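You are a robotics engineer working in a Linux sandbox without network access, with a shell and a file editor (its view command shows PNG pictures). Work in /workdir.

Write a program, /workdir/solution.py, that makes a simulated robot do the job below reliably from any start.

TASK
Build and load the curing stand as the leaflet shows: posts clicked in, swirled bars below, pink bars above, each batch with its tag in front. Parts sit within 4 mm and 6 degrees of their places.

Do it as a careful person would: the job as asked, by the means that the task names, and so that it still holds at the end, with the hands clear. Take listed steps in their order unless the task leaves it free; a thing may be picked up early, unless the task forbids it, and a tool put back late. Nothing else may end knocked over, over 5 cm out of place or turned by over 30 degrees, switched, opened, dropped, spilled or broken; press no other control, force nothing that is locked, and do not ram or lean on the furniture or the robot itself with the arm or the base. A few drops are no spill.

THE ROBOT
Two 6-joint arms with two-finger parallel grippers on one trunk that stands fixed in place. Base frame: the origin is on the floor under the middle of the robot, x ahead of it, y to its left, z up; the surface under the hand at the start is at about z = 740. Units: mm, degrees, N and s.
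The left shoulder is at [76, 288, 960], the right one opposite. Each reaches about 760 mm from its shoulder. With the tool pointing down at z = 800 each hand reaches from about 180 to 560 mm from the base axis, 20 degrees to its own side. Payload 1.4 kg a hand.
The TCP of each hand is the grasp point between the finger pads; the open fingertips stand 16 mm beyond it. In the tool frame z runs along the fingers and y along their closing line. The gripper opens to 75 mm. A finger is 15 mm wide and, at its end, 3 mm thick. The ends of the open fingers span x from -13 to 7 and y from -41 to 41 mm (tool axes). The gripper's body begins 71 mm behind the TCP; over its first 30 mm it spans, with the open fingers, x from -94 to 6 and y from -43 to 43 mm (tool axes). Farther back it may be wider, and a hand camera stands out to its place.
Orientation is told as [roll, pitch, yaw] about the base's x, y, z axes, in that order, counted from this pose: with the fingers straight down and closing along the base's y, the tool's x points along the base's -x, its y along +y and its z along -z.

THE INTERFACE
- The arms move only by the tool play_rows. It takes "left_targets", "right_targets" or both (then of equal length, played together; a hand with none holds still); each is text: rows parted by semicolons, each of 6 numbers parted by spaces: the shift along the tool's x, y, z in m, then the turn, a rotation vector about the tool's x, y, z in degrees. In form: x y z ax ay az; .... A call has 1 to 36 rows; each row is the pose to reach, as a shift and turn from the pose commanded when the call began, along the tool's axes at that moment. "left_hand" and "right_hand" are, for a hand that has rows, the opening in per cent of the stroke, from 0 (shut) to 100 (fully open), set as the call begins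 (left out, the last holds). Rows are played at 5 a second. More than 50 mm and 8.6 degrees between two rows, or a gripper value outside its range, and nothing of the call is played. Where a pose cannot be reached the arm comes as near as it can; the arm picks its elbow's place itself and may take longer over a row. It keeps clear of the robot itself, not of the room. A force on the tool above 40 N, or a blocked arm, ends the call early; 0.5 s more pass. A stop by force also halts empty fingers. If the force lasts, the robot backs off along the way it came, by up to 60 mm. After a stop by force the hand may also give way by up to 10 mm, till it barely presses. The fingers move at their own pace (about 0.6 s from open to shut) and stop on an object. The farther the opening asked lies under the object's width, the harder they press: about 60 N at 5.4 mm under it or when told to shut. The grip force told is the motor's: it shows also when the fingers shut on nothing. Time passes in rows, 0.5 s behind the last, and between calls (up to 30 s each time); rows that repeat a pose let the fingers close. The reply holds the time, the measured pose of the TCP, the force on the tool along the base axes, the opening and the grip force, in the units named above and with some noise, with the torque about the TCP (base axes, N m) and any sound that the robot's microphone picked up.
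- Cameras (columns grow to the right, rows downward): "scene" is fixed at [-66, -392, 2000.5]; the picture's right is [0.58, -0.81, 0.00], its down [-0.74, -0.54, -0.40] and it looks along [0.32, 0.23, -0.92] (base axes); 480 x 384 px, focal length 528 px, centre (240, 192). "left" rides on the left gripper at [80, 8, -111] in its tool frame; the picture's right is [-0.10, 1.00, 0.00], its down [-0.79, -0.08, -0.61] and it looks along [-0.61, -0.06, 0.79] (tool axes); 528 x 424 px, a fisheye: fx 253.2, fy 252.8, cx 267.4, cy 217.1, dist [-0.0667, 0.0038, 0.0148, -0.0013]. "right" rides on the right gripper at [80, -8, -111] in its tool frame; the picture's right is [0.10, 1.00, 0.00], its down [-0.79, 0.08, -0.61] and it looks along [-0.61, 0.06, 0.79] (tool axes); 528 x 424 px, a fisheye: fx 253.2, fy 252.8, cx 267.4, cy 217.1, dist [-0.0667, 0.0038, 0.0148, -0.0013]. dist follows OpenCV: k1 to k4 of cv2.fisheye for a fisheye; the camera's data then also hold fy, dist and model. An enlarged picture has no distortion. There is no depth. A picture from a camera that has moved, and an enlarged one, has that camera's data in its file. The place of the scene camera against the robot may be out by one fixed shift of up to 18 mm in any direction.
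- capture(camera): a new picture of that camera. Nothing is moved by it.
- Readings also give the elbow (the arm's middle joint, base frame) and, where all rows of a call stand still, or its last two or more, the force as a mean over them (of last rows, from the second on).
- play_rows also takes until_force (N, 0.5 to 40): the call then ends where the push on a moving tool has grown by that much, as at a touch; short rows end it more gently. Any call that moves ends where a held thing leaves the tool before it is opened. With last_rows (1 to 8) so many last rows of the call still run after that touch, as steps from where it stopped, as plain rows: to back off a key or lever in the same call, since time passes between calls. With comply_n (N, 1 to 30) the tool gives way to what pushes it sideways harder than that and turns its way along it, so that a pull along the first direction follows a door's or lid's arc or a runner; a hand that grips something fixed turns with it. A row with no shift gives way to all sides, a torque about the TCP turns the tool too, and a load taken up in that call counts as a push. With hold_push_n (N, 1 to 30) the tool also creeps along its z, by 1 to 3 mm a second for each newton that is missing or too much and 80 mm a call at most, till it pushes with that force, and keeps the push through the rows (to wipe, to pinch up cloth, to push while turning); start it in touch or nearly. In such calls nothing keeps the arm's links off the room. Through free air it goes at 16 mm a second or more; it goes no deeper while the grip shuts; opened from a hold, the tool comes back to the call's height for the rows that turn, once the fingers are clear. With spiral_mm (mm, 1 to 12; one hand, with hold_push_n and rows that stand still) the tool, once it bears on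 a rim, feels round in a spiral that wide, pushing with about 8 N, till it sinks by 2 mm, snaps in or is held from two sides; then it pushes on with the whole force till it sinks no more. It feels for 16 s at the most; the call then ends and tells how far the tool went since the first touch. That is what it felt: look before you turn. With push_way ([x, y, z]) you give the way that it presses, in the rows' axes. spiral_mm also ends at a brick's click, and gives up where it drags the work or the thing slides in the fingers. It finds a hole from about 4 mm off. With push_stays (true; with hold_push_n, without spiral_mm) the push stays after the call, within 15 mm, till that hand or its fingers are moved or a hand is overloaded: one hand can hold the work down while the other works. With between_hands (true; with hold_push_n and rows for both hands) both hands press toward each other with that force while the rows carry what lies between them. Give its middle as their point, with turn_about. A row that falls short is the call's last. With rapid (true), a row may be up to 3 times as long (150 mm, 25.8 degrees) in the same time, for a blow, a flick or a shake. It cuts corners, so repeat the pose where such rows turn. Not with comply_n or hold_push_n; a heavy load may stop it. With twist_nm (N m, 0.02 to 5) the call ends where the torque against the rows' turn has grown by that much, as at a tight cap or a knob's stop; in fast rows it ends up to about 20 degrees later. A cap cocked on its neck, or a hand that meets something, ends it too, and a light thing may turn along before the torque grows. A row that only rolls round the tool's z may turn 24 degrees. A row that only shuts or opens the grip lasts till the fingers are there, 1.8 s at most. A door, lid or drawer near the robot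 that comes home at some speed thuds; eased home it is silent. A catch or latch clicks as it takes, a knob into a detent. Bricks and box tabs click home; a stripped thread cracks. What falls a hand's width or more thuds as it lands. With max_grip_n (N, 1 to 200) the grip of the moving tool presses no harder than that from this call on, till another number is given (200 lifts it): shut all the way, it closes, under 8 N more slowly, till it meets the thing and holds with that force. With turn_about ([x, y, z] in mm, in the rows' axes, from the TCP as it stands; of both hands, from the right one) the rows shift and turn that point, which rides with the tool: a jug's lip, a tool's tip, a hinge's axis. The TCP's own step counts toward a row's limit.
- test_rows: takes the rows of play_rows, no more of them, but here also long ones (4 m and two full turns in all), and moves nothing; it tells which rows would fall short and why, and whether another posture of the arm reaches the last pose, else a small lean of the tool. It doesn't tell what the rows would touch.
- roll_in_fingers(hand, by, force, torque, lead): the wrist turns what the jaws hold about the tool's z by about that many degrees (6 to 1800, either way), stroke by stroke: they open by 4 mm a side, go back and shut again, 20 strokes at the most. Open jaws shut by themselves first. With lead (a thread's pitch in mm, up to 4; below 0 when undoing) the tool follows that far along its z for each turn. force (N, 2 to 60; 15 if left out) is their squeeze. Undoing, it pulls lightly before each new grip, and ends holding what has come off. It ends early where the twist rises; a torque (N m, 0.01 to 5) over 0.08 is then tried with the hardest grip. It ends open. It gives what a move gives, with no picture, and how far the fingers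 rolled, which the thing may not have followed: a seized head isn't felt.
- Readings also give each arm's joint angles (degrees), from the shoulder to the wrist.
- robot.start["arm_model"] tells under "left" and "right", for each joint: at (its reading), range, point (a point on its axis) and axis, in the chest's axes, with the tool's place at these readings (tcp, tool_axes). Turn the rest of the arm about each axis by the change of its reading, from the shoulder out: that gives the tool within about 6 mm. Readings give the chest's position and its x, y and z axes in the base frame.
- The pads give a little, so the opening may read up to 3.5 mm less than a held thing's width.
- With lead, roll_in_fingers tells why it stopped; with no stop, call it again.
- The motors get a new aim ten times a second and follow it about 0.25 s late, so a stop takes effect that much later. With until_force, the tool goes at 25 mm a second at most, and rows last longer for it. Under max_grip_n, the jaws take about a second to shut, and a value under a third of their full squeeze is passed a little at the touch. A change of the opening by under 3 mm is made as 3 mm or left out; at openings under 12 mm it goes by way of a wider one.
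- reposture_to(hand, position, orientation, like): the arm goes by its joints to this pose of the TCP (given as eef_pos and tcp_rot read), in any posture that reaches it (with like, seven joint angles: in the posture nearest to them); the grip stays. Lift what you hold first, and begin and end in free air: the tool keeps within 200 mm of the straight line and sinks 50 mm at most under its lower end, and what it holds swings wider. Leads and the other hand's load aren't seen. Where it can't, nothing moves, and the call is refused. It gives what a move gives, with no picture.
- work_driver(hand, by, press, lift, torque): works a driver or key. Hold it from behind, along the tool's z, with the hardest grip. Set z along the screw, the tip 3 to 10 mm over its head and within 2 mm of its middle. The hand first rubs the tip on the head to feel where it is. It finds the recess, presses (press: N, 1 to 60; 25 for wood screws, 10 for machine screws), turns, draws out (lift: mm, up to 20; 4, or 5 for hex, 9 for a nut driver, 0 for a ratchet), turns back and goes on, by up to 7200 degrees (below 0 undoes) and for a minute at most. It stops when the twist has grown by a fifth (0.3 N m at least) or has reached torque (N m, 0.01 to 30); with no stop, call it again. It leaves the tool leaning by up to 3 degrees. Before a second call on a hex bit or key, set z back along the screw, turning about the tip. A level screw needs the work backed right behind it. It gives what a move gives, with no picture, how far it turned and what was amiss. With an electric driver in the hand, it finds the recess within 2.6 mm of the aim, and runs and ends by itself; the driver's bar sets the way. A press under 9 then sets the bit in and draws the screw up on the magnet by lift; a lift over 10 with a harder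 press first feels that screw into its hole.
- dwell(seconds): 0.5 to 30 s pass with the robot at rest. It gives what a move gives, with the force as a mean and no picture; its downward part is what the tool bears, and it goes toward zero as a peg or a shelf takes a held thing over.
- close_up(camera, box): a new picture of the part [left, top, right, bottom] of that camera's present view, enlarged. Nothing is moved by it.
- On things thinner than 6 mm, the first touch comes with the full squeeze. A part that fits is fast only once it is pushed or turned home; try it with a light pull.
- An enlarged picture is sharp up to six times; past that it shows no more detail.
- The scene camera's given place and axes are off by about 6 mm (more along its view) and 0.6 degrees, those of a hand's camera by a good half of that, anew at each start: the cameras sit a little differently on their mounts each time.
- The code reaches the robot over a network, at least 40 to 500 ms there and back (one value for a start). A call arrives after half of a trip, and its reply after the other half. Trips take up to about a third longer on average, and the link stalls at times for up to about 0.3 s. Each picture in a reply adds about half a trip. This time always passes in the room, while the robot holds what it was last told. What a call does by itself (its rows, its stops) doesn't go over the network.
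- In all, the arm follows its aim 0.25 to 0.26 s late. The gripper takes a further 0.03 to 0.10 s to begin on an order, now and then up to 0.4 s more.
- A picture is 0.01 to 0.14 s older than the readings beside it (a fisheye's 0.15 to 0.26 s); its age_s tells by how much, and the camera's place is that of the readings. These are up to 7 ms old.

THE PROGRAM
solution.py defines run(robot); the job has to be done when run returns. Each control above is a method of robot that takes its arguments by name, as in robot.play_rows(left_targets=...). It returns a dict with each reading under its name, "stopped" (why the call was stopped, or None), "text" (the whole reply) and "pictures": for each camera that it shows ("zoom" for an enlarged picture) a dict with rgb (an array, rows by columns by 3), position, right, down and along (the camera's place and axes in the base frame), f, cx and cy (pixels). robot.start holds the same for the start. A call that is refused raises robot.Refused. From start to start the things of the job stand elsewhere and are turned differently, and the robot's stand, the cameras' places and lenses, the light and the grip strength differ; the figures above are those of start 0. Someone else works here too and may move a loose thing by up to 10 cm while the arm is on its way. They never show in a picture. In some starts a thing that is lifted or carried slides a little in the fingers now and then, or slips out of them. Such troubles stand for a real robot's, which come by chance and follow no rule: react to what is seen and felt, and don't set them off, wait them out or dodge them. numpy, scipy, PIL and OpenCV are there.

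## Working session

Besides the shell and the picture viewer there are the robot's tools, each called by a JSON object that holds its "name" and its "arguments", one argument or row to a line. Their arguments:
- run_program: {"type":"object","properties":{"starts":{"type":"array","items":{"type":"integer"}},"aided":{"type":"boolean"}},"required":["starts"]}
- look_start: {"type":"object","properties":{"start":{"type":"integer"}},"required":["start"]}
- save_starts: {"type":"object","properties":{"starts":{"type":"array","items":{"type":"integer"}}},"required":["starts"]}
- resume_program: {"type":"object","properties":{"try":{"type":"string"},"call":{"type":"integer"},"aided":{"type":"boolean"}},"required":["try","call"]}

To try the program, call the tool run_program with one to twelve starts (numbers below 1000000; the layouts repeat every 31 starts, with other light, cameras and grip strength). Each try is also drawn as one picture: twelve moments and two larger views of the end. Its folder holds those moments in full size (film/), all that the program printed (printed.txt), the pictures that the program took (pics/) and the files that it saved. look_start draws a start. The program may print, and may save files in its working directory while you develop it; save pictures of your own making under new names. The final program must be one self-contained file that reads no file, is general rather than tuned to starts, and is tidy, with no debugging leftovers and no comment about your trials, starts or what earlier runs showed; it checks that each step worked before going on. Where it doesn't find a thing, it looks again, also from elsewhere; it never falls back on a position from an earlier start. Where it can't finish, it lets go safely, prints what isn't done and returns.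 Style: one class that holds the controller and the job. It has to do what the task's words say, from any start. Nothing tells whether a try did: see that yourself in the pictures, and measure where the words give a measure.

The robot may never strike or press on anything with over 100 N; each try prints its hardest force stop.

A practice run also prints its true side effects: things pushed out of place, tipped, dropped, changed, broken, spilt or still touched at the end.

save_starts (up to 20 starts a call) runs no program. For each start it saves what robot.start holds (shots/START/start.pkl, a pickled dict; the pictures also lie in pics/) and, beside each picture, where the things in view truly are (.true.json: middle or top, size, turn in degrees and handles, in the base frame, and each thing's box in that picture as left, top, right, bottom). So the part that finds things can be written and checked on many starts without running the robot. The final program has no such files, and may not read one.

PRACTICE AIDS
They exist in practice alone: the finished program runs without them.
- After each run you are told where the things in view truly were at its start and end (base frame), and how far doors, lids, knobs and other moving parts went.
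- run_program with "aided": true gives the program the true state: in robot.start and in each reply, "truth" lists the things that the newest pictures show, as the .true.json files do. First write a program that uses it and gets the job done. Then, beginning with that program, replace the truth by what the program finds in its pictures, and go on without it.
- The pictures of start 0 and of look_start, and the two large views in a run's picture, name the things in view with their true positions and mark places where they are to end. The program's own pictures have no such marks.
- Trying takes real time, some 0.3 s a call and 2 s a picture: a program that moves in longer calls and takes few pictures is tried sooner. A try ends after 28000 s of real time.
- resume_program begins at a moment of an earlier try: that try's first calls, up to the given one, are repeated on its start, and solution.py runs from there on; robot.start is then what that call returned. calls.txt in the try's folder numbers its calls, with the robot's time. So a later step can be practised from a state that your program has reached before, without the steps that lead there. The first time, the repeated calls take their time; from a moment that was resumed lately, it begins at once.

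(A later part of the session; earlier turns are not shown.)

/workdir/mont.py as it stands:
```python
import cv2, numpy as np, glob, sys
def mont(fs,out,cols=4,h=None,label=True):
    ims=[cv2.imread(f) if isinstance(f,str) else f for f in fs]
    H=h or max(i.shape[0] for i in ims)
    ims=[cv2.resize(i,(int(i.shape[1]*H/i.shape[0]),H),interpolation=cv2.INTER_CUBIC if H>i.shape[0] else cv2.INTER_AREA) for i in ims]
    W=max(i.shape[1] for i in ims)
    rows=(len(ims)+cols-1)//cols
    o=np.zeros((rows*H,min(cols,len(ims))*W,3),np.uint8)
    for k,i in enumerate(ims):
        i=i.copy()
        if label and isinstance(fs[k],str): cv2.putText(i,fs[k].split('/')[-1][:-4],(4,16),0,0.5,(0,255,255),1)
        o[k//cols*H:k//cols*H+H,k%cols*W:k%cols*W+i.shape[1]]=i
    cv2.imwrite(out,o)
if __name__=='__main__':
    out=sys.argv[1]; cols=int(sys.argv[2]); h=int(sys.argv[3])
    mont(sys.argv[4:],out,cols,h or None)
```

```bash
cd /workdir && cat parts/d_moving.py
```

```text
    # ------------------------------------------------------------ moving

    def note(self, *words):
        pass

    def play(self, hand, aims, opening=None, **options):
        """Commands the tool through the poses, one to a row; False where the robot stopped on the way.

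        Poses that would graze the trunk are shifted ahead, the farther the more often the robot has balked at them."""
        skin_points = hand_points(round(max(self.opening(hand), opening or 0)))
        if opening is not None:
            options[hand + '_hand'] = float(np.clip(opening / 0.75, 0, 100))
        aims, berth = list(aims), 1.0
        for _ in range(len(aims) // 12 + 6):
            path = [self.aim[hand]]
            while aims and len(path) <= 36:
                step = offset(path[-1], aims[0])
                share = 1 / (int(max(np.linalg.norm(step[:3]) / 38, np.linalg.norm(step[3:]) / 8.3)) + 1)
                aim = aims.pop(0) if share == 1 else nudged(path[-1], share * step)
                path.append(pose((intrusion(apply(aim, skin_points), berth), 0, 0)) @ aim)
            rows = [offset(np.eye(4), inv(path[0]) @ aim) * [1e-3, 1e-3, 1e-3, 1, 1, 1] for aim in path[1:]]
            options[hand + '_targets'] = ';'.join(' '.join('%.5f' % v for v in row) for row in rows)
            self.reply = self.robot.play_rows(**options)
            short = re.search(r'out of reach.*?row (\d+)', self.reply['text'])
            way = np.linalg.norm(offset(path[0], path[-1]) * [1, 1, 1, 3, 3, 3])
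            self.aim[hand], self.aim_doubt[hand] = path[-1], self.aim_doubt[hand] + LOST_AIM * (0.002 + way / 4000)
            if short or self.reply['stopped']:
                self.aim[hand], self.aim_doubt[hand] = self.reading(hand), 4 * LOST_AIM
            if 'heard' in self.reply['text'] or self.reply['stopped']:  # dev
                self.note('STOP', self.reply['stopped'], [l for l in self.reply['text'].split('\n') if 'heard' in l], self.opening(hand))
            self.check_hold(hand)
            if self.reply['stopped']:
                return False
            if short:
                self.note('SHORT', len(path) - 1, [l[55:] for l in self.reply['text'].split('\n') if 'out of reach' in l])
                self.renew_aim(hand)
                aims, berth = path[int(short[1]) + 2:] + aims, min(berth + 1.5, 4)
            if not aims:
                break
        return True

    def renew_aim(self, hand):
        """Commands the pose that the arm has, so that the commanded pose is known again after a row has fallen short."""
        with suppress(self.robot.Refused):
            self.robot.reposture_to(hand=hand, position=self.reply[hand + '_eef_pos'],
                                    orientation=self.reply[hand + '_tcp_rot'], like=self.reply[hand + '_joint angles'])
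            self.aim_doubt[hand] = LOST_AIM / 4

    def check_hold(self, hand):
        part = self.held(hand)
        if part and (self.opening(hand) < 0.5 * part.style.width or 'left the tool' in (self.reply['stopped'] or '')):
            part.T, part.hand = self.true_pose(hand) @ part.grip, None
            raise Trouble('the %s slipped out' % part.kind, part)

    def posture(self, hand, T, least_bend=0.0):
        return joints(hand, self.read_pose(hand, T), least_bend)

    def aim_for(self, hand, q, lead=0.0, push=(0, 0, 0)):
        """The command, led by some degrees, under which the arm rests at q and pushes so with the foot of its load."""
        part, (T, J), torque = self.held(hand), chain(hand, q), 0
        if part:
            style = part.style
            arm = T[:3, :3] @ apply(part.grip, (0, 0, -style.foot))
            torque = (np.degrees(J[:3].T) @ np.add(push, (0, 0, style.weight)) + J[3:].T @ np.cross(arm, push)) / 1000
        return chain(hand, q + lead + np.degrees(torque / STIFFNESS))[0]

    def correct_aim(self, hand, lack, scatter):
        """Learns where the commanded pose truly is from the degrees by which joints fell short of their places."""
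        H, P = np.linalg.inv(chain(hand, self.angles(hand))[1]), self.aim_doubt[hand]
        gain = P @ H.T @ np.linalg.inv(H @ P @ H.T + np.diag(scatter ** 2))
        change = gain @ lack
        change /= max(np.abs(change / np.sqrt(P.diagonal())).max() / 2.5, 1)
        self.aim[hand], self.aim_doubt[hand] = nudged(self.aim[hand], -change), P - gain @ H @ P

    def glide(self, hand, targets, pace=35.0, opening=None, by_joints=False, push=(0, 0, 0)):
        """Moves the tool through true poses, on straight lines or by its joints, leading each by its friction.

        The joints turn slowly on short ways, which lead close to things, since they do not all lag alike."""
        corners = [self.reading(hand)] + [self.read_pose(hand, T) for T in targets]
        mark, sense, aims = joints(hand, corners[0]), np.zeros(6), []
        for A, B in zip(corners, corners[1:]):
            step, a, b = offset(A, B), joints(hand, A), joints(hand, B)
            rate = 1.3 if not by_joints else 7 if np.linalg.norm(step[:2]) > 60 else 3.5
            n = int(1.5 * max(np.linalg.norm(step[:3]) / pace, np.linalg.norm(step[3:]) / 6, np.abs(b - a).max() / rate)) + 2
            for u in np.minimum(np.arange(1, n + 2) / n, 1):
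                u = u * u * (3 - 2 * u)
                q = a + u * (b - a) if by_joints else joints(hand, nudged(A, step * u))
                moved = np.abs(q - mark) > 0.06
                sense, mark = np.where(moved, np.sign(q - mark), sense), np.where(moved, q, mark)
                aims.append(self.aim_for(hand, q, sense * friction(q), push))
        arrived = self.play(hand, aims, opening)
        self.note('glide', hand, offset(corners[-1], self.reading(hand)), 'q', q, q - self.angles(hand), sense)
        if arrived and by_joints and 'out of reach' not in self.reply['text']:
            self.correct_aim(hand, q - self.angles(hand), np.where(sense, 0.2, 0.8))
        return arrived

    def misses(self, hand, goal, tip, swing):
        """The miss of a point of the tool from its place in the read pose goal, and the joints' effect on it.

        With swing the sideways miss is taken from the arc that the shoulder alone would describe."""
        now, J = self.reading(hand), chain(hand, self.angles(hand))[1]
        rows = riding(now[:3, :3] @ tip)
        arc = rows[:3] @ J[:, 1]
        rows[:2] -= swing * np.outer(arc[:2] / arc[2], rows[2])
        return rows @ offset(now, goal), rows @ J

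    def pulse(self, hand, step):
        """Turns the joints by a small step with a short pulse, after which friction holds them."""
        q = self.angles(hand)
        pulse = np.sign(step) * (friction(q) + self.stickiness[hand]) + step / PULSE_GAIN
        if not self.play(hand, [self.aim_for(hand, q, pulse)] * 2 + [self.aim_for(hand, q + step)]):
            return False
        lack = (q + step - self.angles(hand)) / PULSE_GAIN
        self.pulsed(hand, q, step, pulse)
        self.correct_aim(hand, lack, np.where(step, 0.3 + 0.5 * np.abs(step), 1.5))
        self.stickiness[hand] = np.clip(self.stickiness[hand] + 0.25 * np.clip(lack * np.sign(step), -0.4, 0.4), -0.4, 0.6)
        return True

    def shoulder_turn(self, hand, q, height):
        """The step of the joints that lifts the tool by the shoulder alone."""
        return np.eye(6)[1] * height / chain(hand, q)[1][2, 1]

    def trim(self, hand, T, slack, tip=PAD, swing=False, pulses=20):
        """Pulses the joints until the tool is at a true pose.

        All joints make the rough steps; the light ones of the wrist make the fine ones."""
        goal = self.read_pose(hand, T)
        trace = []  # dev
        for _ in range(pulses):
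            miss, J = self.misses(hand, goal, tip, swing)
            share = np.abs(miss) / slack
            trace.append('%.1f%s' % (share.max(), 'xyzrpw'[share.argmax()]))  # dev
            if share.max() < 1:
                break
            if share[2:5].max() > 1 or np.abs(miss[:2]).max() > 2.2:
                J = J / [[1.5], [1.5], [2], [0.5], [0.5], [0.5]]
                step = np.linalg.solve(J.T @ J + 0.3 * np.eye(6), J.T @ (miss / [1.5, 1.5, 2, 0.5, 0.5, 0.5]))
                step[np.abs(step) < 0.15] = 0
                trace[-1] += '*'  # dev
            else:
                step = np.r_[0, 0, 0, np.linalg.solve(J[[0, 1, 5], 3:], (miss * (share > 0.6))[[0, 1, 5]])]
                step[np.abs(step) < 0.3 * np.abs(step).max()] = 0
            if not self.pulse(hand, step / max(np.abs(step).max() / 1.5, 1)):
                break
        self.note('trim', hand, ' '.join(trace), offset(goal, self.reading(hand)), 'st', self.stickiness[hand])

    def pulsed(self, *a):
        pass

    def swung(self, hand, T, height):
        """The true pose that lies so much higher than T by a turn of the shoulder alone."""
        q = self.posture(hand, T)
        return self.true_pose(hand, chain(hand, q + self.shoulder_turn(hand, q, height))[0])

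    def swing(self, hand, height):
        """Raises or lowers the tool by the shoulder alone: friction holds the other joints, so the way is exact."""
        q = self.angles(hand)
        turn = self.shoulder_turn(hand, q, height)
        lead = np.sign(turn) * friction(q)
        return self.play(hand, [self.aim_for(hand, q, lead + u * turn) for u in (0.3, 0.55, 0.75, 0.9, 1, 1)])

    def press(self, hand, q, forces):
        """Pushes straight down from the posture q with one force after the other."""
        return self.play(hand, [self.aim_for(hand, q, push=(0, 0, -force)) for force in forces])

    def set_fingers(self, hand, opening, force=None):
        options = {} if force is None else {'max_grip_n': force}
        self.play(hand, [self.aim[hand]] * (2 if opening else 6), opening, **options)

    # ------------------------------------------------------------ finding a way

    def reaches(self, hand, T, margin=6.0):
        return joint_margin(self.posture(hand, T)) >= margin

    def obstacles(self, but=None):
        return solids([(part.T, HULLS[part.kind]) for part in self.parts
                       if part.T is not None and part.hand is None and part is not but] + self.keep_out)

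    def neighbours(self, part):
        """All obstacles to a part but the table, which comes last."""
        return tuple(values[:-1] for values in self.obstacles(part))

    def clearance(self, hand, T, carried, obstacles, berth=0.0):
        """How far points carried by the tool at T stay from the obstacles, and from a berth round the robot."""
        points = apply(T, carried)
        room = gap(points, obstacles)
        return min(room, gap(apply(self.read_pose(hand, T), carried), ROBOT) - berth) if points[:, 0].min() < 210 else room

    def route(self, hand, start, goal, carried, obstacles):
        """The corners of a clear and low way by the joints from start to goal; None if there is none.

        It passes higher than a bar stands and keeps 14 mm from everything, except near its ends."""
        ends = [(T[:3, 3], min(self.clearance(hand, T, carried, obstacles) - 2.5, 1.5)) for T in (start, goal)]

        def tool_at(q):
            return self.true_pose(hand, chain(hand, q)[0])

        def passable(a, b):
            step = offset(tool_at(a), tool_at(b))
            n = int(max(np.linalg.norm(step[:3]) / 10, np.linalg.norm(step[3:]) / 4)) + 1
            for k in sorted(range(1, n + 1), key=lambda k: k % 4):
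                T = tool_at(a + (b - a) * k / n)
                needed = min(14, *(least + 0.2 * np.linalg.norm(T[:2, 3] - p[:2]) for p, least in ends))
                if self.clearance(hand, T, carried, obstacles) < needed:
                    return False
            return True

        def lifts(T, height):
            """Postures over T at a height: straight up, or leaning or drawn aside, as far as the arm reaches.

            The shoulder had best turn plainly one way on the descent, or its friction is not foreseen."""
            outward, low = unit((T[:3, 3] - shoulder(hand)) * [1, 1, 0]), self.posture(hand, T)
            ahead, lean = np.eye(6)[0], np.r_[0, 0, 0, np.cross(outward, [0, 0, 1])]
            for step in (0 * lean, 15 * lean, 30 * ahead, -30 * ahead, 30 * lean, 15 * lean - 40 * ahead, 70 * ahead):
                q = self.posture(hand, nudged(raised(T, max(height - T[2, 3], 0)), step), 24).clip(JOINT_LOW, JOINT_HIGH)
                plain = np.r_[q[0], low[1] - 4, q[2:]]
                if height > T[2, 3] + 20 and abs(low[1] - q[1]) < 4 and passable(low, plain):
                    yield plain
                if passable(low, q):
                    yield q

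        heights = [start[2, 3], goal[2, 3]]
        if np.linalg.norm(offset(start, goal)[:2]) > 40:
            heights += [TABLE + 2 * BAR[2] + 10 - (carried @ T[2, :3]).min() for T in (start, goal)]
        for height in np.arange(min(max(heights), 1000), 1030, 20):
            ups = list(islice(lifts(start, height), 3))
            for down in islice(lifts(goal, height), 3 if ups else 0):
                for up in ups:
                    if passable(up, down):
                        corners = [start, tool_at(up), tool_at(down), goal]
                        return [B for A, B in zip(corners, corners[1:]) if np.abs(offset(A, B)).max() > 1] or [goal]
        return None

    def held(self, hand):
        return next((part for part in self.parts if part.hand == hand), None)

    @staticmethod
    def loaded_hand(part, grip):
        """Points on the skin of the hand and of the part that it holds."""
        return np.vstack([hand_points(part.style.width)] + [apply(grip, skin(low, high, 14)) for low, high in BOXES[part.kind]])

    def travel(self, hand, goal, opening=None):
        """Takes the tool, with what it holds, round everything to a true pose."""
        other = 'left' if hand == 'right' else 'right'
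        if np.linalg.norm(self.true_pose(other)[:3, 3] - REST[other][:3, 3]) > 40 and goal is not REST[hand]:
            self.travel(other, REST[other])
        if opening and opening < self.opening(hand) - 3:
            self.set_fingers(hand, opening)
        part = self.held(hand)
        carried = self.loaded_hand(part, part.grip) if part else hand_points(opening or round(self.opening(hand)))
        corners = self.route(hand, self.true_pose(hand), goal, carried, self.obstacles())
        if corners is None:
            raise Trouble('the %s hand finds no clear way' % hand)
        if not self.glide(hand, corners, 30 if part else 40, opening, by_joints=True):
            raise Trouble('the %s hand was stopped: %s' % (hand, self.reply['stopped']))
```

```bash
cd /workdir && cat lg.sh sm.sh; ls runs/066_start201 | head -50; wc -l runs/066_start201/log.txt
```

```text
#!/bin/sh
# lg.sh run [from] [to] : compact log
awk -v a=${2:-0} -v b=${3:-99999} '($1~/^[0-9]+$/) && $1>=a && $1<=b' $1/log.txt | grep -v -E "${X:- glide | pulse | look |CHECKPOINT}" | sed -e 's/\([ [-]\)0\.\([0-9]\)/\1.\2/g' | cut -c1-${W:-200}
#!/bin/sh
grep -E "plan|refound|refind|TROUBLE|STOP|set down|drawn|BLOCKED|GIVEUP|Error" $1/log.txt | grep -v snap | cut -c1-${W:-130}
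calls.txt
ck0025_swirled_bar.pkl
ck0028_swirled_bar.pkl
ck0058_swirled_bar.pkl
ck0085_swirled_bar.pkl
ck0120_swirled_bar.pkl
ck0125_swirled_bar.pkl
ck0155_swirled_bar.pkl
ck0187_swirled_bar.pkl
ck0208_swirl_tag.pkl
ck0269_trouble.pkl
ck0271_swirl_tag.pkl
ck0274_swirl_tag.pkl
ck0461_trouble.pkl
ck0511_rose_tag.pkl
ck0545_post.pkl
ck0582_post.pkl
ck0630_post.pkl
ck0673_post.pkl
ck0708_green_shelf.pkl
ck0750_pink_bar.pkl
ck0781_pink_bar.pkl
ck0809_pink_bar.pkl
ck0830_pink_bar.pkl
ck0854_pink_bar.pkl
ck0923_pink_bar.pkl
ck0947_rose_tag.pkl
ck1533_trouble.pkl
ck1793_trouble.pkl
ck2280_trouble.pkl
ck2590_trouble.pkl
ck2864_trouble.pkl
ck3173_trouble.pkl
ck3620_trouble.pkl
ck4141_trouble.pkl
ck4493_trouble.pkl
ck4501_end.pkl
film
film.png
log.txt
o0002.jpg
o0004.jpg
o0006.jpg
o0008.jpg
o0010.jpg
o0012.jpg
o0014.jpg
o0017.jpg
o0019.jpg
o0021.jpg
5870 runs/066_start201/log.txt
```

```bash
cd /workdir && X=" pulse |CHECKPOINT" W=230 sh lg.sh runs/066_start201 505 546; echo ......; X=" pulse |CHECKPOINT" W=230 sh lg.sh runs/066_start201 945 1010
```

```text
505 745 close [-.08 .12 .29 .21 .39 -.17] [-.05 .48 -.16] .82
505 745 in [-.08 .95 -3.7 .36 1.46 -.19] seen [.05 .54 -3.4 .22 1.59 -.16] [-2.20 3.9 3.7]
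506 747 glide left [-1.24 -.74 1.96 .30 .32 -.44] q [-54.7 48.5 95.2 6.8 38.4 42.3] [.11 .19 .36 -.88 .20 .29] [-1.00 1.00 1.00 -1.00 1.00 -1.00]
506 747 down [-1.35 -.75 -.16 .33 .28 -.44] [.00 .30 4.2]
507 747 grip swirl tag [-.05 -.25 -.06 -1.27 .22 .00] .66
508 747 close [.02 .12 .28 .48 -.09 .03] [-1.84 -1.60 .01] .82
508 747 seen [.56 .68 .36 -.56 .69 -.34]
510 751 glide left [1.24 -.54 -2.34 -.22 -.01 .08] q [-54.8 44.1 94.0 12.7 38.3 42.1] [-.13 -.40 .08 .56 .19 -.01] [.00 -1.00 -1.00 1.00 .00 .00]
511 751 look left [405.6 -89.9 804.6] jump [.96 1.01 -.62 .06 -.05 .06] b0.96 g0.98
511 751 result swirl tag [-1.27 .58 .74 .13 -1.46 .07] 1.00
511 751 plan rose tag 20 right turn 0 0 tilt 25.00 lean 0 at [.00 -15.0 13.0] open 19 spare 5 [8.0 5.9] J3 52.23
513 762 glide left [-1.39 -.88 -.72 -.24 -.32 .07] q [24.6 7.6 99.4 79.6 -1.71 -22.0] [-.20 .48 -.62 .28 .29 .15] [1.00 -1.00 1.00 1.00 -1.00 -1.00]
516 772 glide right [.47 -4.5 -6.4 -.61 .67 -.28] q [5.7 59.0 52.2 60.5 24.1 77.8] [.32 -1.25 1.13 -.54 .57 -.14] [1.00 1.00 1.00 -1.00 1.00 -1.00]
517 772 look right [573.8 -255.0 811.9] jump [1.90 -2.07 4.0 .29 -.65 -.43] b1.00 g0.82 r1.00
517 772 follow rose tag 20 [-.55 -.36 -.03 .02 .23 .45] .95
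519 775 trim right 3.9y* 1.2z* .8z [-.61 -.15 -2.38 -.18 .18 .02] st [.27 .45 -.23 -.16 .17 -.10]
520 775 look right [570.1 -247.6 811.8] jump [-.58 1.64 .05 .10 -.11 .03] b1.00 g0.82 r1.00
520 775 follow rose tag 20 [-.20 .07 .00 -.01 -.09 .33] .98
520 775 poise [-1.43 1.38 -2.35 -.06 .42 .11]
522 778 trim right 1.0x 1.1x* .9y [-.42 1.34 -1.34 .10 .05 .04] st [.27 .47 -.23 -.23 .05 -.10]
523 778 look right [571.1 -247.4 812.9] jump [-.17 .40 .14 .01 .02 .06] b1.00 g0.83 r1.00
523 778 follow rose tag 20 [-.36 .49 .03 .06 .37 .05] .98
523 778 poise [-.42 1.45 -1.26 .03 -.41 .32]
523 778 trim right 1.0y [-.40 1.48 -1.16 .04 -.40 .32] st [.27 .47 -.23 -.23 .05 -.10]
524 781 glide right [-.45 .22 -1.35 -.10 .01 .00] q [5.9 62.0 54.9 55.7 23.9 78.6] [-.06 -.05 -.19 .17 .02 .06] [.00 1.00 1.00 -1.00 .00 .00]
525 782 trim right 1.7y .7y [-.57 -.70 -.48 -.66 -.45 .29] st [.27 .47 -.23 -.23 .00 -.10]
525 782 at grasp [-.72 -.72 -.55 -.68 -.42 .31]
526 785 closed 2.60 12.30
527 787 glide right [-1.57 -2.15 -1.95 -.21 .35 -.24] q [5.8 61.1 51.7 60.1 23.9 78.4] [.18 -.11 -.27 -.05 .19 -.01] [-1.00 -1.00 -1.00 1.00 1.00 -1.00]
529 798 glide right [1.08 -1.40 -1.64 -.30 -.16 -.60] q [60.5 50.2 76.3 30.3 12.8 30.4] [.09 -.07 -.23 .17 .51 .44] [1.00 1.00 1.00 -1.00 -1.00 -1.00]
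530 798 look right [326.7 124.0 783.2] jump [1.14 -3.5 -5.0 -.39 .29 .07] b1.00 g1.00
536 806 trim right 1.2y* 3.0z* 3.5z* 3.4z* 2.9z* 1.3z* [-.54 .30 1.00 .08 -.02 .20] st [.59 .22 -.23 -.30 -.05 .24]
537 806 look right [323.1 129.8 782.1] jump [-.74 .76 -.63 -.06 -.03 .10] b1.00 g1.00
538 807 trim right 4.6z* .7x [2.93 -1.51 .26 .10 .22 -.19] st [.49 .28 -.33 -.40 -.05 .24]
538 807 stand [2.73 -1.56 1.84 .13 .23 -.20] [-1.30 -3.2 .20]
542 810 cage 7.30 [-.08 -.56 -.56 -.04 -.37 -.21] .14 1.00
544 814 glide right [.10 -3.7 -5.6 -.82 .39 -.18] q [60.3 47.9 74.6 33.6 13.1 30.3] [.16 -.41 -.30 -.15 .01 -.03] [.00 -1.00 -1.00 1.00 .00 .00]
545 814 look right [326.2 123.1 802.5] jump [-.54 -.53 -1.81 .04 .02 -.08] b1.00 g1.00
545 814 result rose tag [.81 -.35 .26 1.07 1.16 .22] .98
545 814 plan post 6 left turn -22.09 -23.87 tilt 43.00 lean 0 at [.00 .00 68.0] open 40 spare 4 [8.5 10.1] J3 47.38
......
946 1504 glide right [-1.50 -.97 -.34 -.18 .33 -.04] q [14.7 33.7 69.1 65.4 -1.74 -13.5] [.06 .02 -.16 -.32 .06 -.06] [.00 -1.00 -1.00 1.00 .00 .00]
947 1504 look right [466.0 -212.5 937.5] jump [-.05 .31 -.77 -.05 .00 .03] b0.97 g0.98
947 1504 result pink bar [-.74 -.32 .11 -.17 -.37 -.17] 1.00
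947 1504 plan rose tag 20 right turn 0 0 tilt 15.00 lean 6 at [.00 .00 13.0] open 74 spare 5 [10.5 16.0] J3 59.14
948 1514 glide right [-2.66 .57 1.07 -.08 -.31 -.07] q [62.8 56.0 59.1 49.0 -10.2 -59.2] [-.39 .38 -.56 .22 .44 .35] [1.00 1.00 1.00 -1.00 -1.00 -1.00]
949 1514 look right [317.5 148.7 810.3] jump [.00 -1.78 -.51 -.12 .27 -.01] b0.62 g0.80
949 1514 follow rose tag 20 [2.91 -.69 .30 .06 2.04 .04] 1.00
954 1520 trim right 4.0x* 2.7y* 2.2x* 1.5x* 1.1x .3x [.48 -.36 .77 .49 .45 .09] st [.12 .12 -.15 -.09 -.13 -.24]
955 1522 glide right [.00 -.34 -.00 .04 -.07 .03] q [61.7 59.7 59.7 45.1 -7.7 -58.5] [-.01 .20 -.32 .32 .03 -.05] [.00 1.00 1.00 -1.00 .00 .00]
955 1522 trim right .6y [.48 -.70 .02 .53 .38 .11] st [.12 .12 -.15 -.09 -.13 -.24]
955 1522 at grasp [.34 -.73 -.01 .57 .37 .08]
956 1526 closed 50.10 13.60
957 1528 glide right [-.69 -2.32 -3.6 -.50 .55 .13] q [62.0 58.4 57.1 49.3 -8.4 -58.7] [.17 -.34 .01 -.29 -.28 -.23] [1.00 -1.00 -1.00 1.00 -1.00 -1.00]
958 1534 glide right [1.85 .26 -.99 -.31 .23 .43] q [35.1 27.0 86.5 51.1 -8.5 -33.4] [.07 -.77 .99 -.48 .01 -.50] [-1.00 -1.00 1.00 -1.00 -1.00 1.00]
959 1534 look right [408.3 -86.1 904.0] jump [-.93 2.55 -.49 -.07 .04 .12] b0.64 g0.86
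959 1534 grip rose tag [1.64 -.48 6.6 .45 -7.4 -.15] .69
960 1534 close [.06 -.08 .09 1.50 -.63 1.01] [.71 -.08 .03] .77
960 1534 miss [-1.29 -2.15 -13.9 -2.01 7.7 -1.13]
961 1538 glide right [-.34 1.60 -.62 .50 -.29 -.15] q [33.6 35.1 75.4 62.0 -5.8 -33.1] [-.10 .39 -.73 .87 -.21 .26] [-1.00 1.00 1.00 -1.00 1.00 -1.00]
962 1538 look right [408.9 -87.4 899.9] jump [.57 -.98 .96 -.16 -.19 -.03] b0.64 g0.85
962 1538 grip rose tag [.39 -.40 -2.28 -.23 -3.3 -.04] .79
963 1538 close [-.52 .28 2.32 .79 3.2 .51] [.03 .02 -.14] .80
963 1538 miss [-.00 .08 -6.6 -.92 .52 -.28]
983 1563 trim right 2.7z* 2.7z* 3.9x* 4.7x* 3.2x* 3.9x* 4.0x* 2.8x* 2.2z* 2.9x* 2.8x* 2.0z* 2.0z* 2.0z* 5.4x* 5.4x* 5.5x* 5.9x* 8.3x* 5.1x* [-1.07 1.00 2.76 .23 .08 .17] st [.20 .60 .52 .60 .60 .08]
984 1563 look right [406.9 -86.5 895.9] jump [-.22 .01 -.37 .18 .00 -.17] b0.66 g0.81
984 1563 grip rose tag [.32 -.28 -2.29 -.37 -2.78 -.11] .80
985 1563 close [-.42 .29 2.44 .35 2.65 .23] [.26 .26 .05] .78
985 1563 miss [2.10 -.64 -2.48 -.45 -.02 -.09]
989 1568 trim right 7.0x 5.5x* 3.6y 2.2y 1.0y [.38 .71 2.19 -.24 .22 .18] st [.20 .50 .42 .60 .60 .08]
990 1568 look right [408.8 -86.7 895.7] jump [-.16 -.04 -.10 .06 -.01 -.06] b0.67 g0.81
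990 1568 grip rose tag [.35 -.29 -2.20 -.44 -3.2 -.09] .80
991 1568 close [-.47 .31 2.30 .41 3.2 .14] [.86 .22 -.01] .80
991 1568 miss [1.10 -.32 -2.21 .24 -.20 -.20]
```

```bash
cd /workdir && ls runs/066_start201 | grep -E "^o09[4-9]|^o10[0-9]" | tr '\n' ' '; ls runs/066_start201 | grep -E "^z" | tail -300 | head -40 | tr '\n' ' '; X=" pulse |CHECKPOINT| glide | trim " W=200 sh lg.sh runs/066_start201 991 1200 | head -90
```

```text
o0940.jpg o0942.jpg o0944.jpg o0947.jpg o0949.jpg o0959.jpg o0962.jpg o0984.jpg o0990.jpg o1012.jpg o1034.jpg o1057.jpg o1060.jpg o1082.jpg o1091.jpg o1094.jpg o1097.jpg z2514.png z2517.png z2520.png z2535.png z2540.png z2543.png z2546.png z2553.png z2558.png z2562.png z2565.png z2568.png z2582.png z2585.png z2589.png z2595.png z2600.png z2603.png z2606.png z2611.png z2614.png z2617.png z2621.png z2624.png z2627.png z2639.png z2654.png z2661.png z2664.png z2667.png z2689.png z2711.png z2715.png z2718.png z2721.png z2726.png z2730.png z2738.png z2742.png z2745.png 991 1568 close [-.47 .31 2.30 .41 3.2 .14] [.86 .22 -.01] .80
991 1568 miss [1.10 -.32 -2.21 .24 -.20 -.20]
1012 1594 look right [409.1 -86.1 895.1] jump [-.44 .61 -.18 .01 .01 .10] b0.64 g0.82
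1012 1594 grip rose tag [.35 -.35 -2.18 -.52 -3.1 -.11] .81
1013 1594 close [-.47 .36 2.33 .38 3.1 .09] [.41 -.05 -.05] .80
1013 1594 miss [.30 -1.39 -2.00 .24 .27 -.31]
1034 1619 look right [407.6 -87.1 893.3] jump [-.22 -.15 -.06 .03 .04 -.04] b0.65 g0.82
1034 1619 grip rose tag [.34 -.35 -2.20 -.44 -3.0 -.04] .81
1035 1619 close [-.46 .38 2.29 .26 3.00 -.01] [.31 .21 .00] .77
1035 1619 miss [1.52 .11 -.24 1.23 .44 -.15]
1057 1646 grip rose tag [.01 -.32 -2.78 -.18 -.18 -.03] .71
1058 1646 close [-.01 .34 2.76 .04 .19 .06] [-.01 .16 -1.73] .80
1058 1646 in [-1.67 1.60 1.11 -.06 .01 .35] seen [-1.60 1.45 2.96 -.02 .11 .32] [-8.0 -3.4 6.2]
1060 1649 look right [406.6 -86.9 891.9] jump [.02 -.08 -1.00 -.02 .09 .01] b0.68 g0.82
1060 1649 grip rose tag [-.10 -.63 -2.12 -.35 .66 -.13] .70
1061 1649 close [-.07 .12 2.74 .32 .46 .08] [.16 .11 .39] .77
1061 1649 miss [.18 -.75 4.0 .16 -.97 -.28]
1082 1674 look right [409.1 -90.4 895.6] jump [.18 -.60 1.08 -.15 .02 -.01] b0.66 g0.83
1082 1674 grip rose tag [.50 -.46 -2.29 -.59 -3.3 -.08] .80
1083 1674 close [-.62 .44 2.44 .72 3.2 .30] [-.68 -.39 -.24] .79
1083 1674 miss [-3.1 3.0 -.77 .67 .59 .03]
1091 1684 look right [407.1 -87.1 895.8] jump [.30 .59 -.03 .10 -.04 .03] b0.65 g0.82
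1091 1684 grip rose tag [.38 -.35 -2.34 -.09 -2.65 -.18] .80
1092 1684 close [-.48 .36 2.47 .23 2.60 .36] [.05 .02 .03] .80
1092 1684 miss [.32 -.09 -.75 -.31 -.02 -.22]
1094 1686 grip rose tag [-.09 -.25 -2.87 -.05 .31 -.08] .68
1095 1686 close [.21 .21 2.90 -.16 -.95 .14] [.20 -.07 -1.40] .76
1095 1686 in [.08 .41 -1.27 -.11 -.03 .27] seen [-.14 .47 .10 -.08 -.05 .26] [-8.9 -5.0 3.9]
1097 1688 look right [406.0 -87.5 891.5] jump [-.35 .23 -.85 -.09 .08 .11] b0.67 g0.76
1097 1688 grip rose tag [-.05 -.25 -2.87 .06 .33 -.09] .68
1098 1688 close [-.03 .28 2.79 .08 .37 .01] [.15 -.06 .20] .82
1098 1688 miss [.29 -.08 4.2 .30 -1.05 -.23]
1119 1714 look right [408.0 -87.8 895.2] jump [.41 -.12 .73 -.04 -.06 .00] b0.64 g0.83
1119 1714 grip rose tag [.42 -.38 -2.36 -.28 -2.94 -.18] .80
1120 1714 close [-.54 .38 2.49 .17 2.86 .19] [.17 .09 -.16] .82
1120 1714 miss [-1.24 .54 -.24 -.18 .04 -.02]
1127 1722 look right [407.1 -86.9 895.7] jump [-.02 .09 .05 .05 -.02 -.04] b0.66 g0.82
1127 1722 grip rose tag [.37 -.35 -2.35 -.29 -2.72 -.17] .79
1128 1722 close [-.49 .38 2.48 .30 2.70 .12] [.25 .08 -.06] .79
1128 1722 miss [.24 -.42 -.66 -.58 -.42 .03]
1130 1724 grip rose tag [-.11 -.26 -2.84 -.14 .24 -.07] .67
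1131 1724 close [.23 .24 2.87 .08 -.83 .34] [.10 .06 -1.08] .73
1131 1724 in [-1.47 .98 -1.71 .35 .75 .31] seen [-1.55 1.01 -.60 .41 .76 .19] [-9.6 -5.3 2.30]
1133 1727 look right [404.9 -87.2 891.0] jump [-.40 .17 -1.05 .01 .07 .03] b0.64 g0.79
1133 1727 grip rose tag [-.07 -.21 -2.99 .08 .19 -.08] .68
1134 1727 close [.03 .34 2.80 -.03 .21 -.03] [.12 -.08 .22] .81
1134 1727 miss [2.83 -.75 4.3 -.08 -1.66 .86]
1140 1733 look right [408.4 -87.8 896.2] jump [.63 -.28 1.04 -.02 -.07 -.01] b0.65 g0.81
1140 1733 grip rose tag [.42 -.42 -2.27 -.31 -3.3 -.15] .80
1141 1733 close [-.55 .43 2.41 .24 3.2 .08] [.18 .18 -.17] .79
1141 1733 miss [-.11 .67 -1.68 -.05 -.29 .22]
1149 1743 look right [407.2 -87.4 892.2] jump [-.29 .09 .02 .02 -.00 .00] b0.66 g0.82
1149 1743 grip rose tag [.39 -.37 -2.26 -.32 -3.1 -.16] .80
1150 1743 close [-.52 .34 2.39 .12 3.1 -.00] [.22 .07 -.05] .78
1150 1743 miss [.56 -.21 2.26 .02 -.33 .36]
1155 1748 look right [407.5 -87.9 892.3] jump [-.12 .05 -.09 -.02 .01 -.04] b0.66 g0.82
1155 1748 grip rose tag [.38 -.29 -2.26 -.23 -3.1 -.14] .80
1156 1748 close [-.50 .39 2.39 .04 2.98 -.01] [.20 .07 .02] .77
1156 1748 miss [.42 .09 2.06 .25 -.26 .19]
1159 1752 look right [407.7 -87.9 892.3] jump [-.02 -.03 -.09 -.02 -.00 .03] b0.64 g0.81
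1159 1752 grip rose tag [.38 -.33 -2.25 -.27 -3.1 -.13] .81
1160 1752 close [-.49 .40 2.38 .25 3.00 .14] [.21 .10 .03] .79
1160 1752 miss [.43 .09 1.87 .26 -.22 .20]
1181 1777 look right [407.8 -88.0 892.4] jump [-.01 -.09 -.05 -.02 .00 -.00] b0.66 g0.82
1181 1777 grip rose tag [.37 -.36 -2.26 -.31 -3.1 -.13] .80
1182 1777 close [-.49 .35 2.38 .05 3.0 -.01] [.19 .11 .03] .80
1182 1777 miss [.49 .28 1.70 .51 -.18 .37]
```

View /workdir/runs/066_start201/film.png

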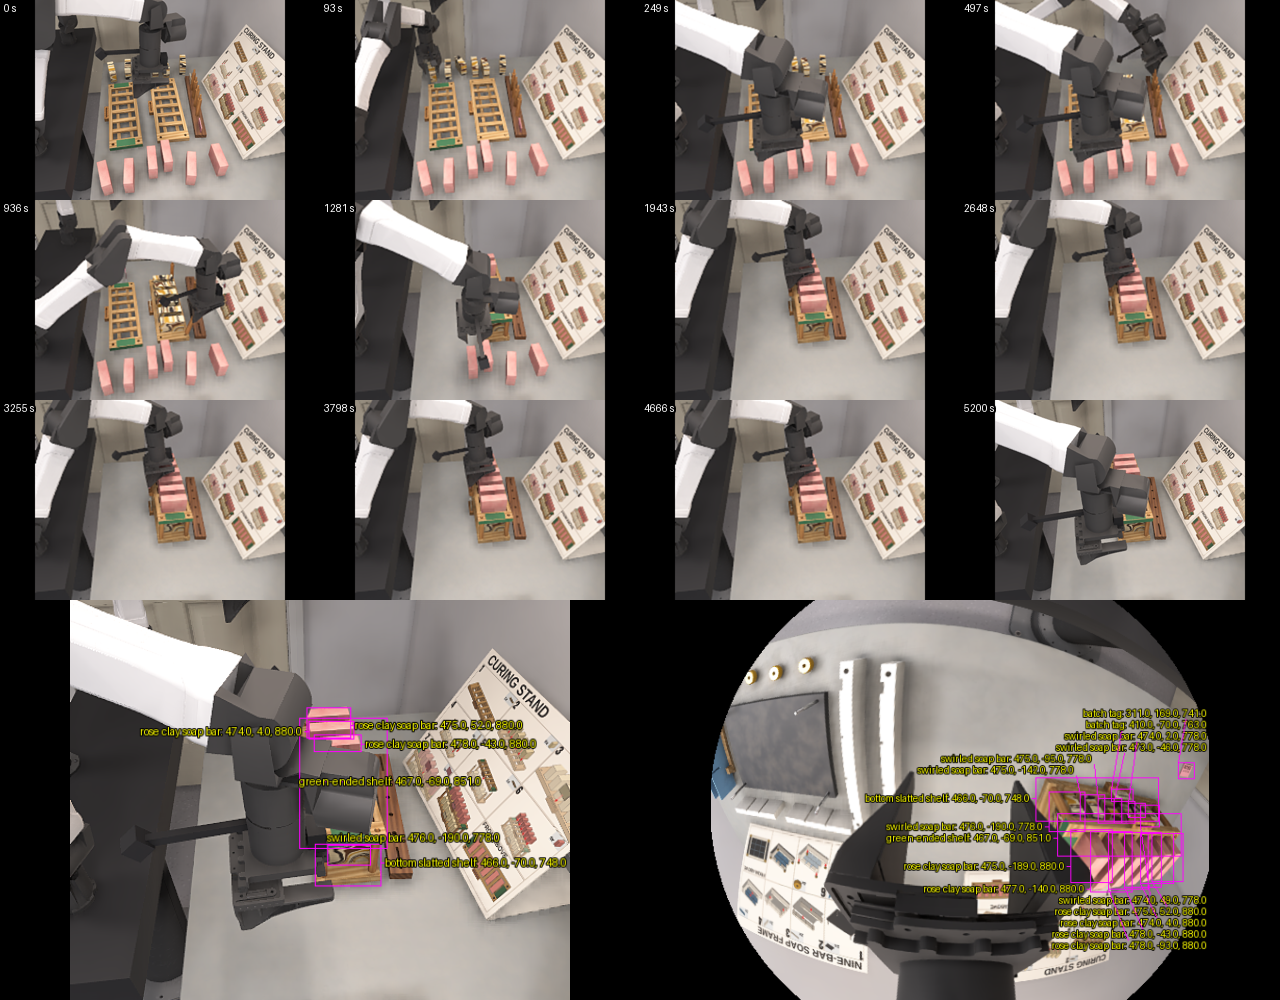

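```bash
cd /workdir && ls runs/066_start201 | grep -E "^z(9|10)" | tr '\n' ' '; R=runs/066_start201; python3 mont.py v/m.jpg 2 520 $R/o0949.jpg $R/o0959.jpg $R/o0962.jpg $R/z0963.png $R/z1058.png $R/z1095.png 2>&1 | tail -1; ls $R | grep "^z" | head -40 | tr '\n' ' '
```

```text
z1013.png z1035.png z1058.png z1061.png z1083.png z1092.png z1095.png z1098.png z0302.png z0305.png z0313.png z0330.png z0333.png z0336.png z0339.png z0350.png z0361.png z0364.png z0367.png z0370.png z0373.png z0382.png z0388.png z0392.png z0402.png z0412.png z0419.png z0422.png z0425.png z0433.png z0437.png z0450.png z0467.png z0471.png z0482.png z0488.png z0496.png z0502.png z0505.png z0508.png z0559.png z0564.png z0575.png z0601.png z0607.png z0614.png z0622.png z0644.png 
```

```bash
cd /workdir && R=runs/066_start201; ls $R | grep -E "^z09"; python3 mont.py v/m.jpg 2 520 $R/o0949.jpg $R/o0959.jpg $R/o0962.jpg $R/z0963.png $R/z1058.png $R/z1095.png; ls -la v/m.jpg
```

```text
z0960.png
z0963.png
z0985.png
z0991.png
-rw-r--r-- 1 agent agent 370793 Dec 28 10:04 v/m.jpg
```

View /workdir/v/m.jpg

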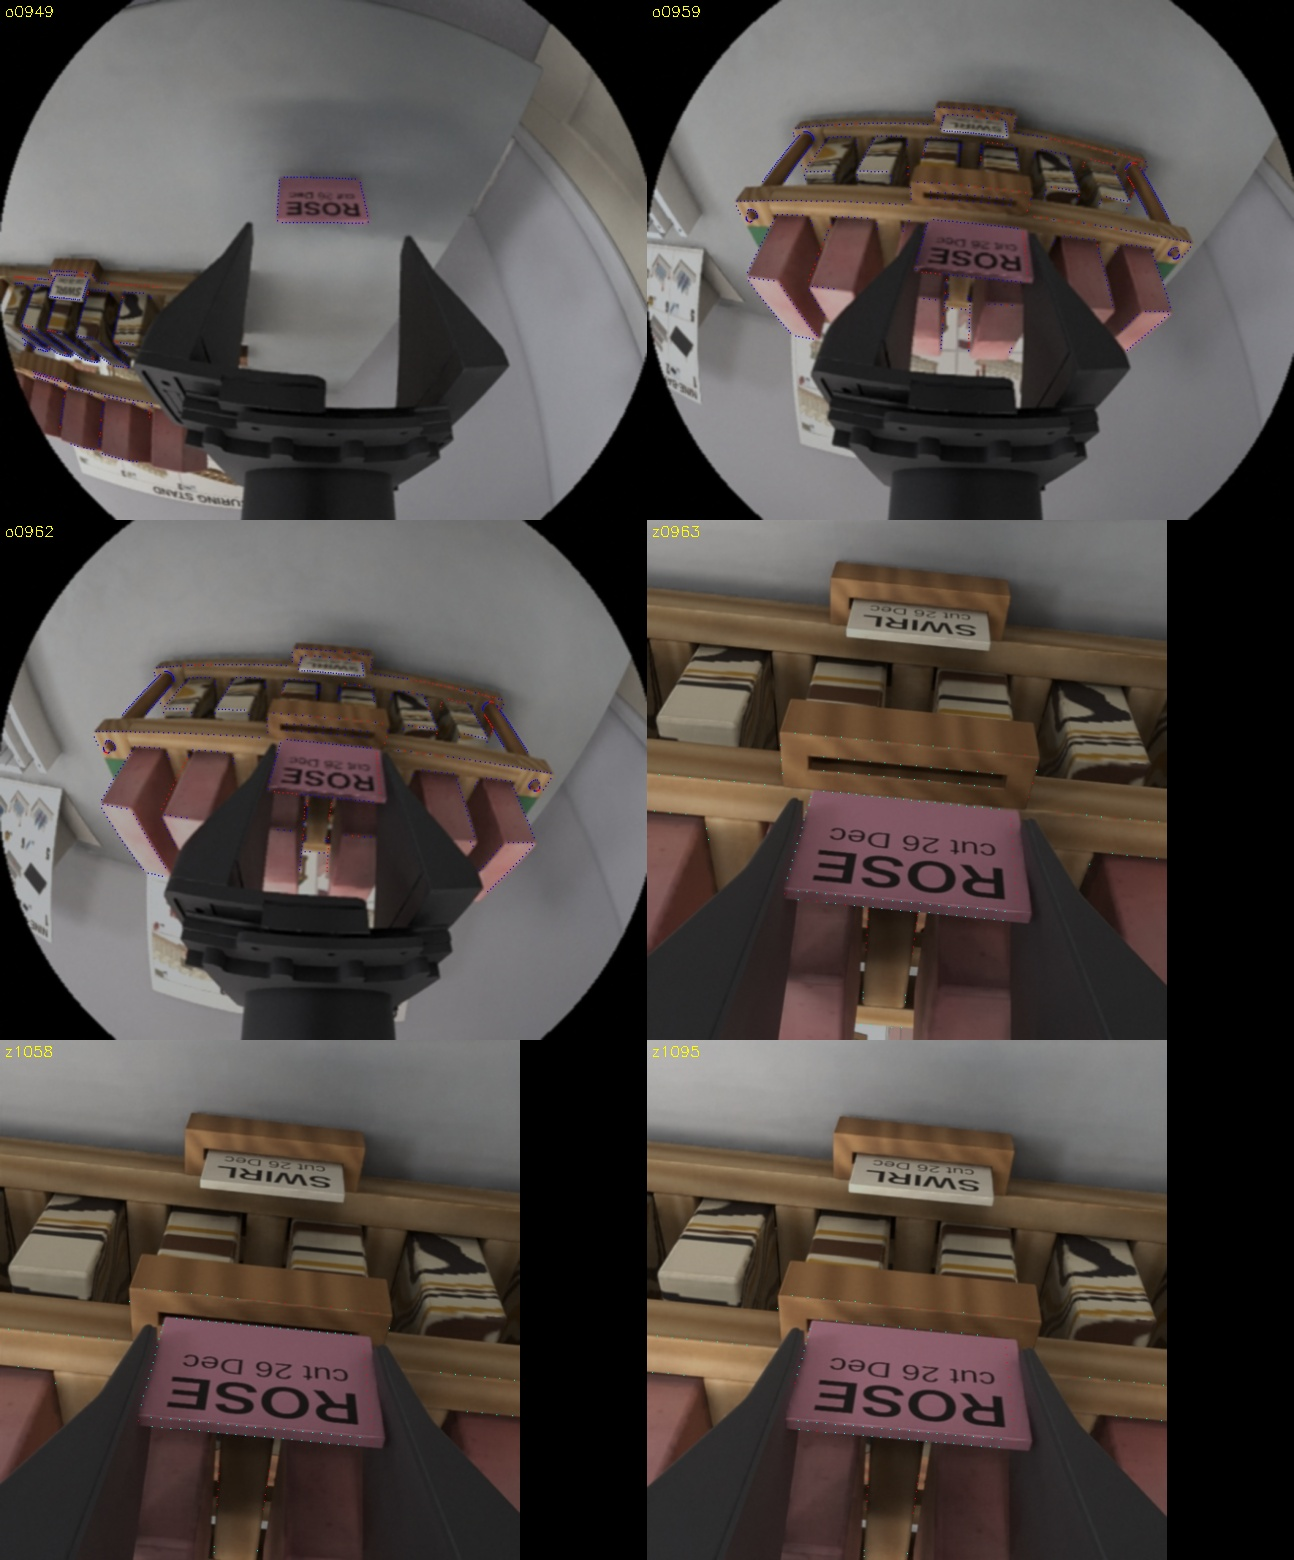

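```bash
cd /workdir && R=runs/066_start201; python3 mont.py v/m.jpg 2 800 $R/z0960.png $R/z0985.png $R/z0502.png $R/z0505.png; sed -n 1,140p parts/b_models.py | grep -n -E "TAG|PAD|SLOT|HOVER" ; grep -n -E "STYLE|PAD|HOVER" parts/a_geometry.py parts/c_seeing.py parts/b_models.py | head -40
```

```text
12:SLOT_X, SLOT_FLOOR = -65.5, 5.0
14:BAR, TAG, RACK = np.array([41.5, 14.0, 30.0]), np.array([1.5, 25.0, 18.0]), np.array([20.0, 170.0, 9.0])
15:RACK_POSTS, RACK_TAGS = (-75.0, -25.0, 25.0, 75.0), (-135.0, 135.0)
74:                 line((SLOT_X + 2.15 * s, -24, top), (SLOT_X + 2.15 * s, 24, top), (-s, 0, 0), WOOD)]
parts/c_seeing.py:26:BAR_STYLE = Bag(width=28, weight=1.3, height=13, force=30, clear=42, depth=9, foot=BAR[2], room=4,
parts/c_seeing.py:29:TAG_STYLE = Bag(width=50, weight=0, height=13, force=15, clear=34, depth=12, foot=TAG[2], room=2.5,
parts/c_seeing.py:33:FACE_STYLE = Bag(**{**vars(TAG_STYLE), 'width': 3, 'force': 10, 'room': 4})      # a tag held by its faces, not by its edges
parts/c_seeing.py:34:FLAT_STYLE = Bag(**{**vars(BAR_STYLE), 'width': 60, 'height': 8, 'clear': 45, 'foot': BAR[1]})
parts/c_seeing.py:35:TALL_STYLE = Bag(**{**vars(BAR_STYLE), 'height': 24, 'clear': 45, 'foot': BAR[0]})
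parts/c_seeing.py:36:SHELF_STYLE = Bag(width=16, weight=2.0, height=14, force=200, clear=30, depth=PEG_UP, foot=0, room=1.5,
parts/c_seeing.py:39:POST_STYLE = Bag(width=16, weight=0.15, height=POST_BODY - 18, force=200, clear=60, depth=PEG_DOWN, foot=PEG_DOWN, room=4,
parts/c_seeing.py:43:STYLES = {**{posture + soap: style for soap in SOAPS for posture, style in zip(POSTURES, (BAR_STYLE, FLAT_STYLE, TALL_STYLE))},
parts/c_seeing.py:44:          'swirl tag': TAG_STYLE, 'rose tag': TAG_STYLE, 'post': POST_STYLE,
parts/c_seeing.py:45:          'bottom shelf': SHELF_STYLE, 'green shelf': SHELF_STYLE}
parts/c_seeing.py:60:HOVER = 4.0             # height over a seat's mouth at which a part is lined up
parts/c_seeing.py:93:        self.parts.append(Bag(kind=kind, style=STYLES.get(kind), T=T, hand=None, grip=None, base=None, seat=None,
parts/c_seeing.py:206:        between_fingers = own and own.hand and own.style is TAG_STYLE
parts/b_models.py:151:PAD = np.array([-5.0, 0.0, 6.0])        # the middle of the finger pads in the tool frame
```

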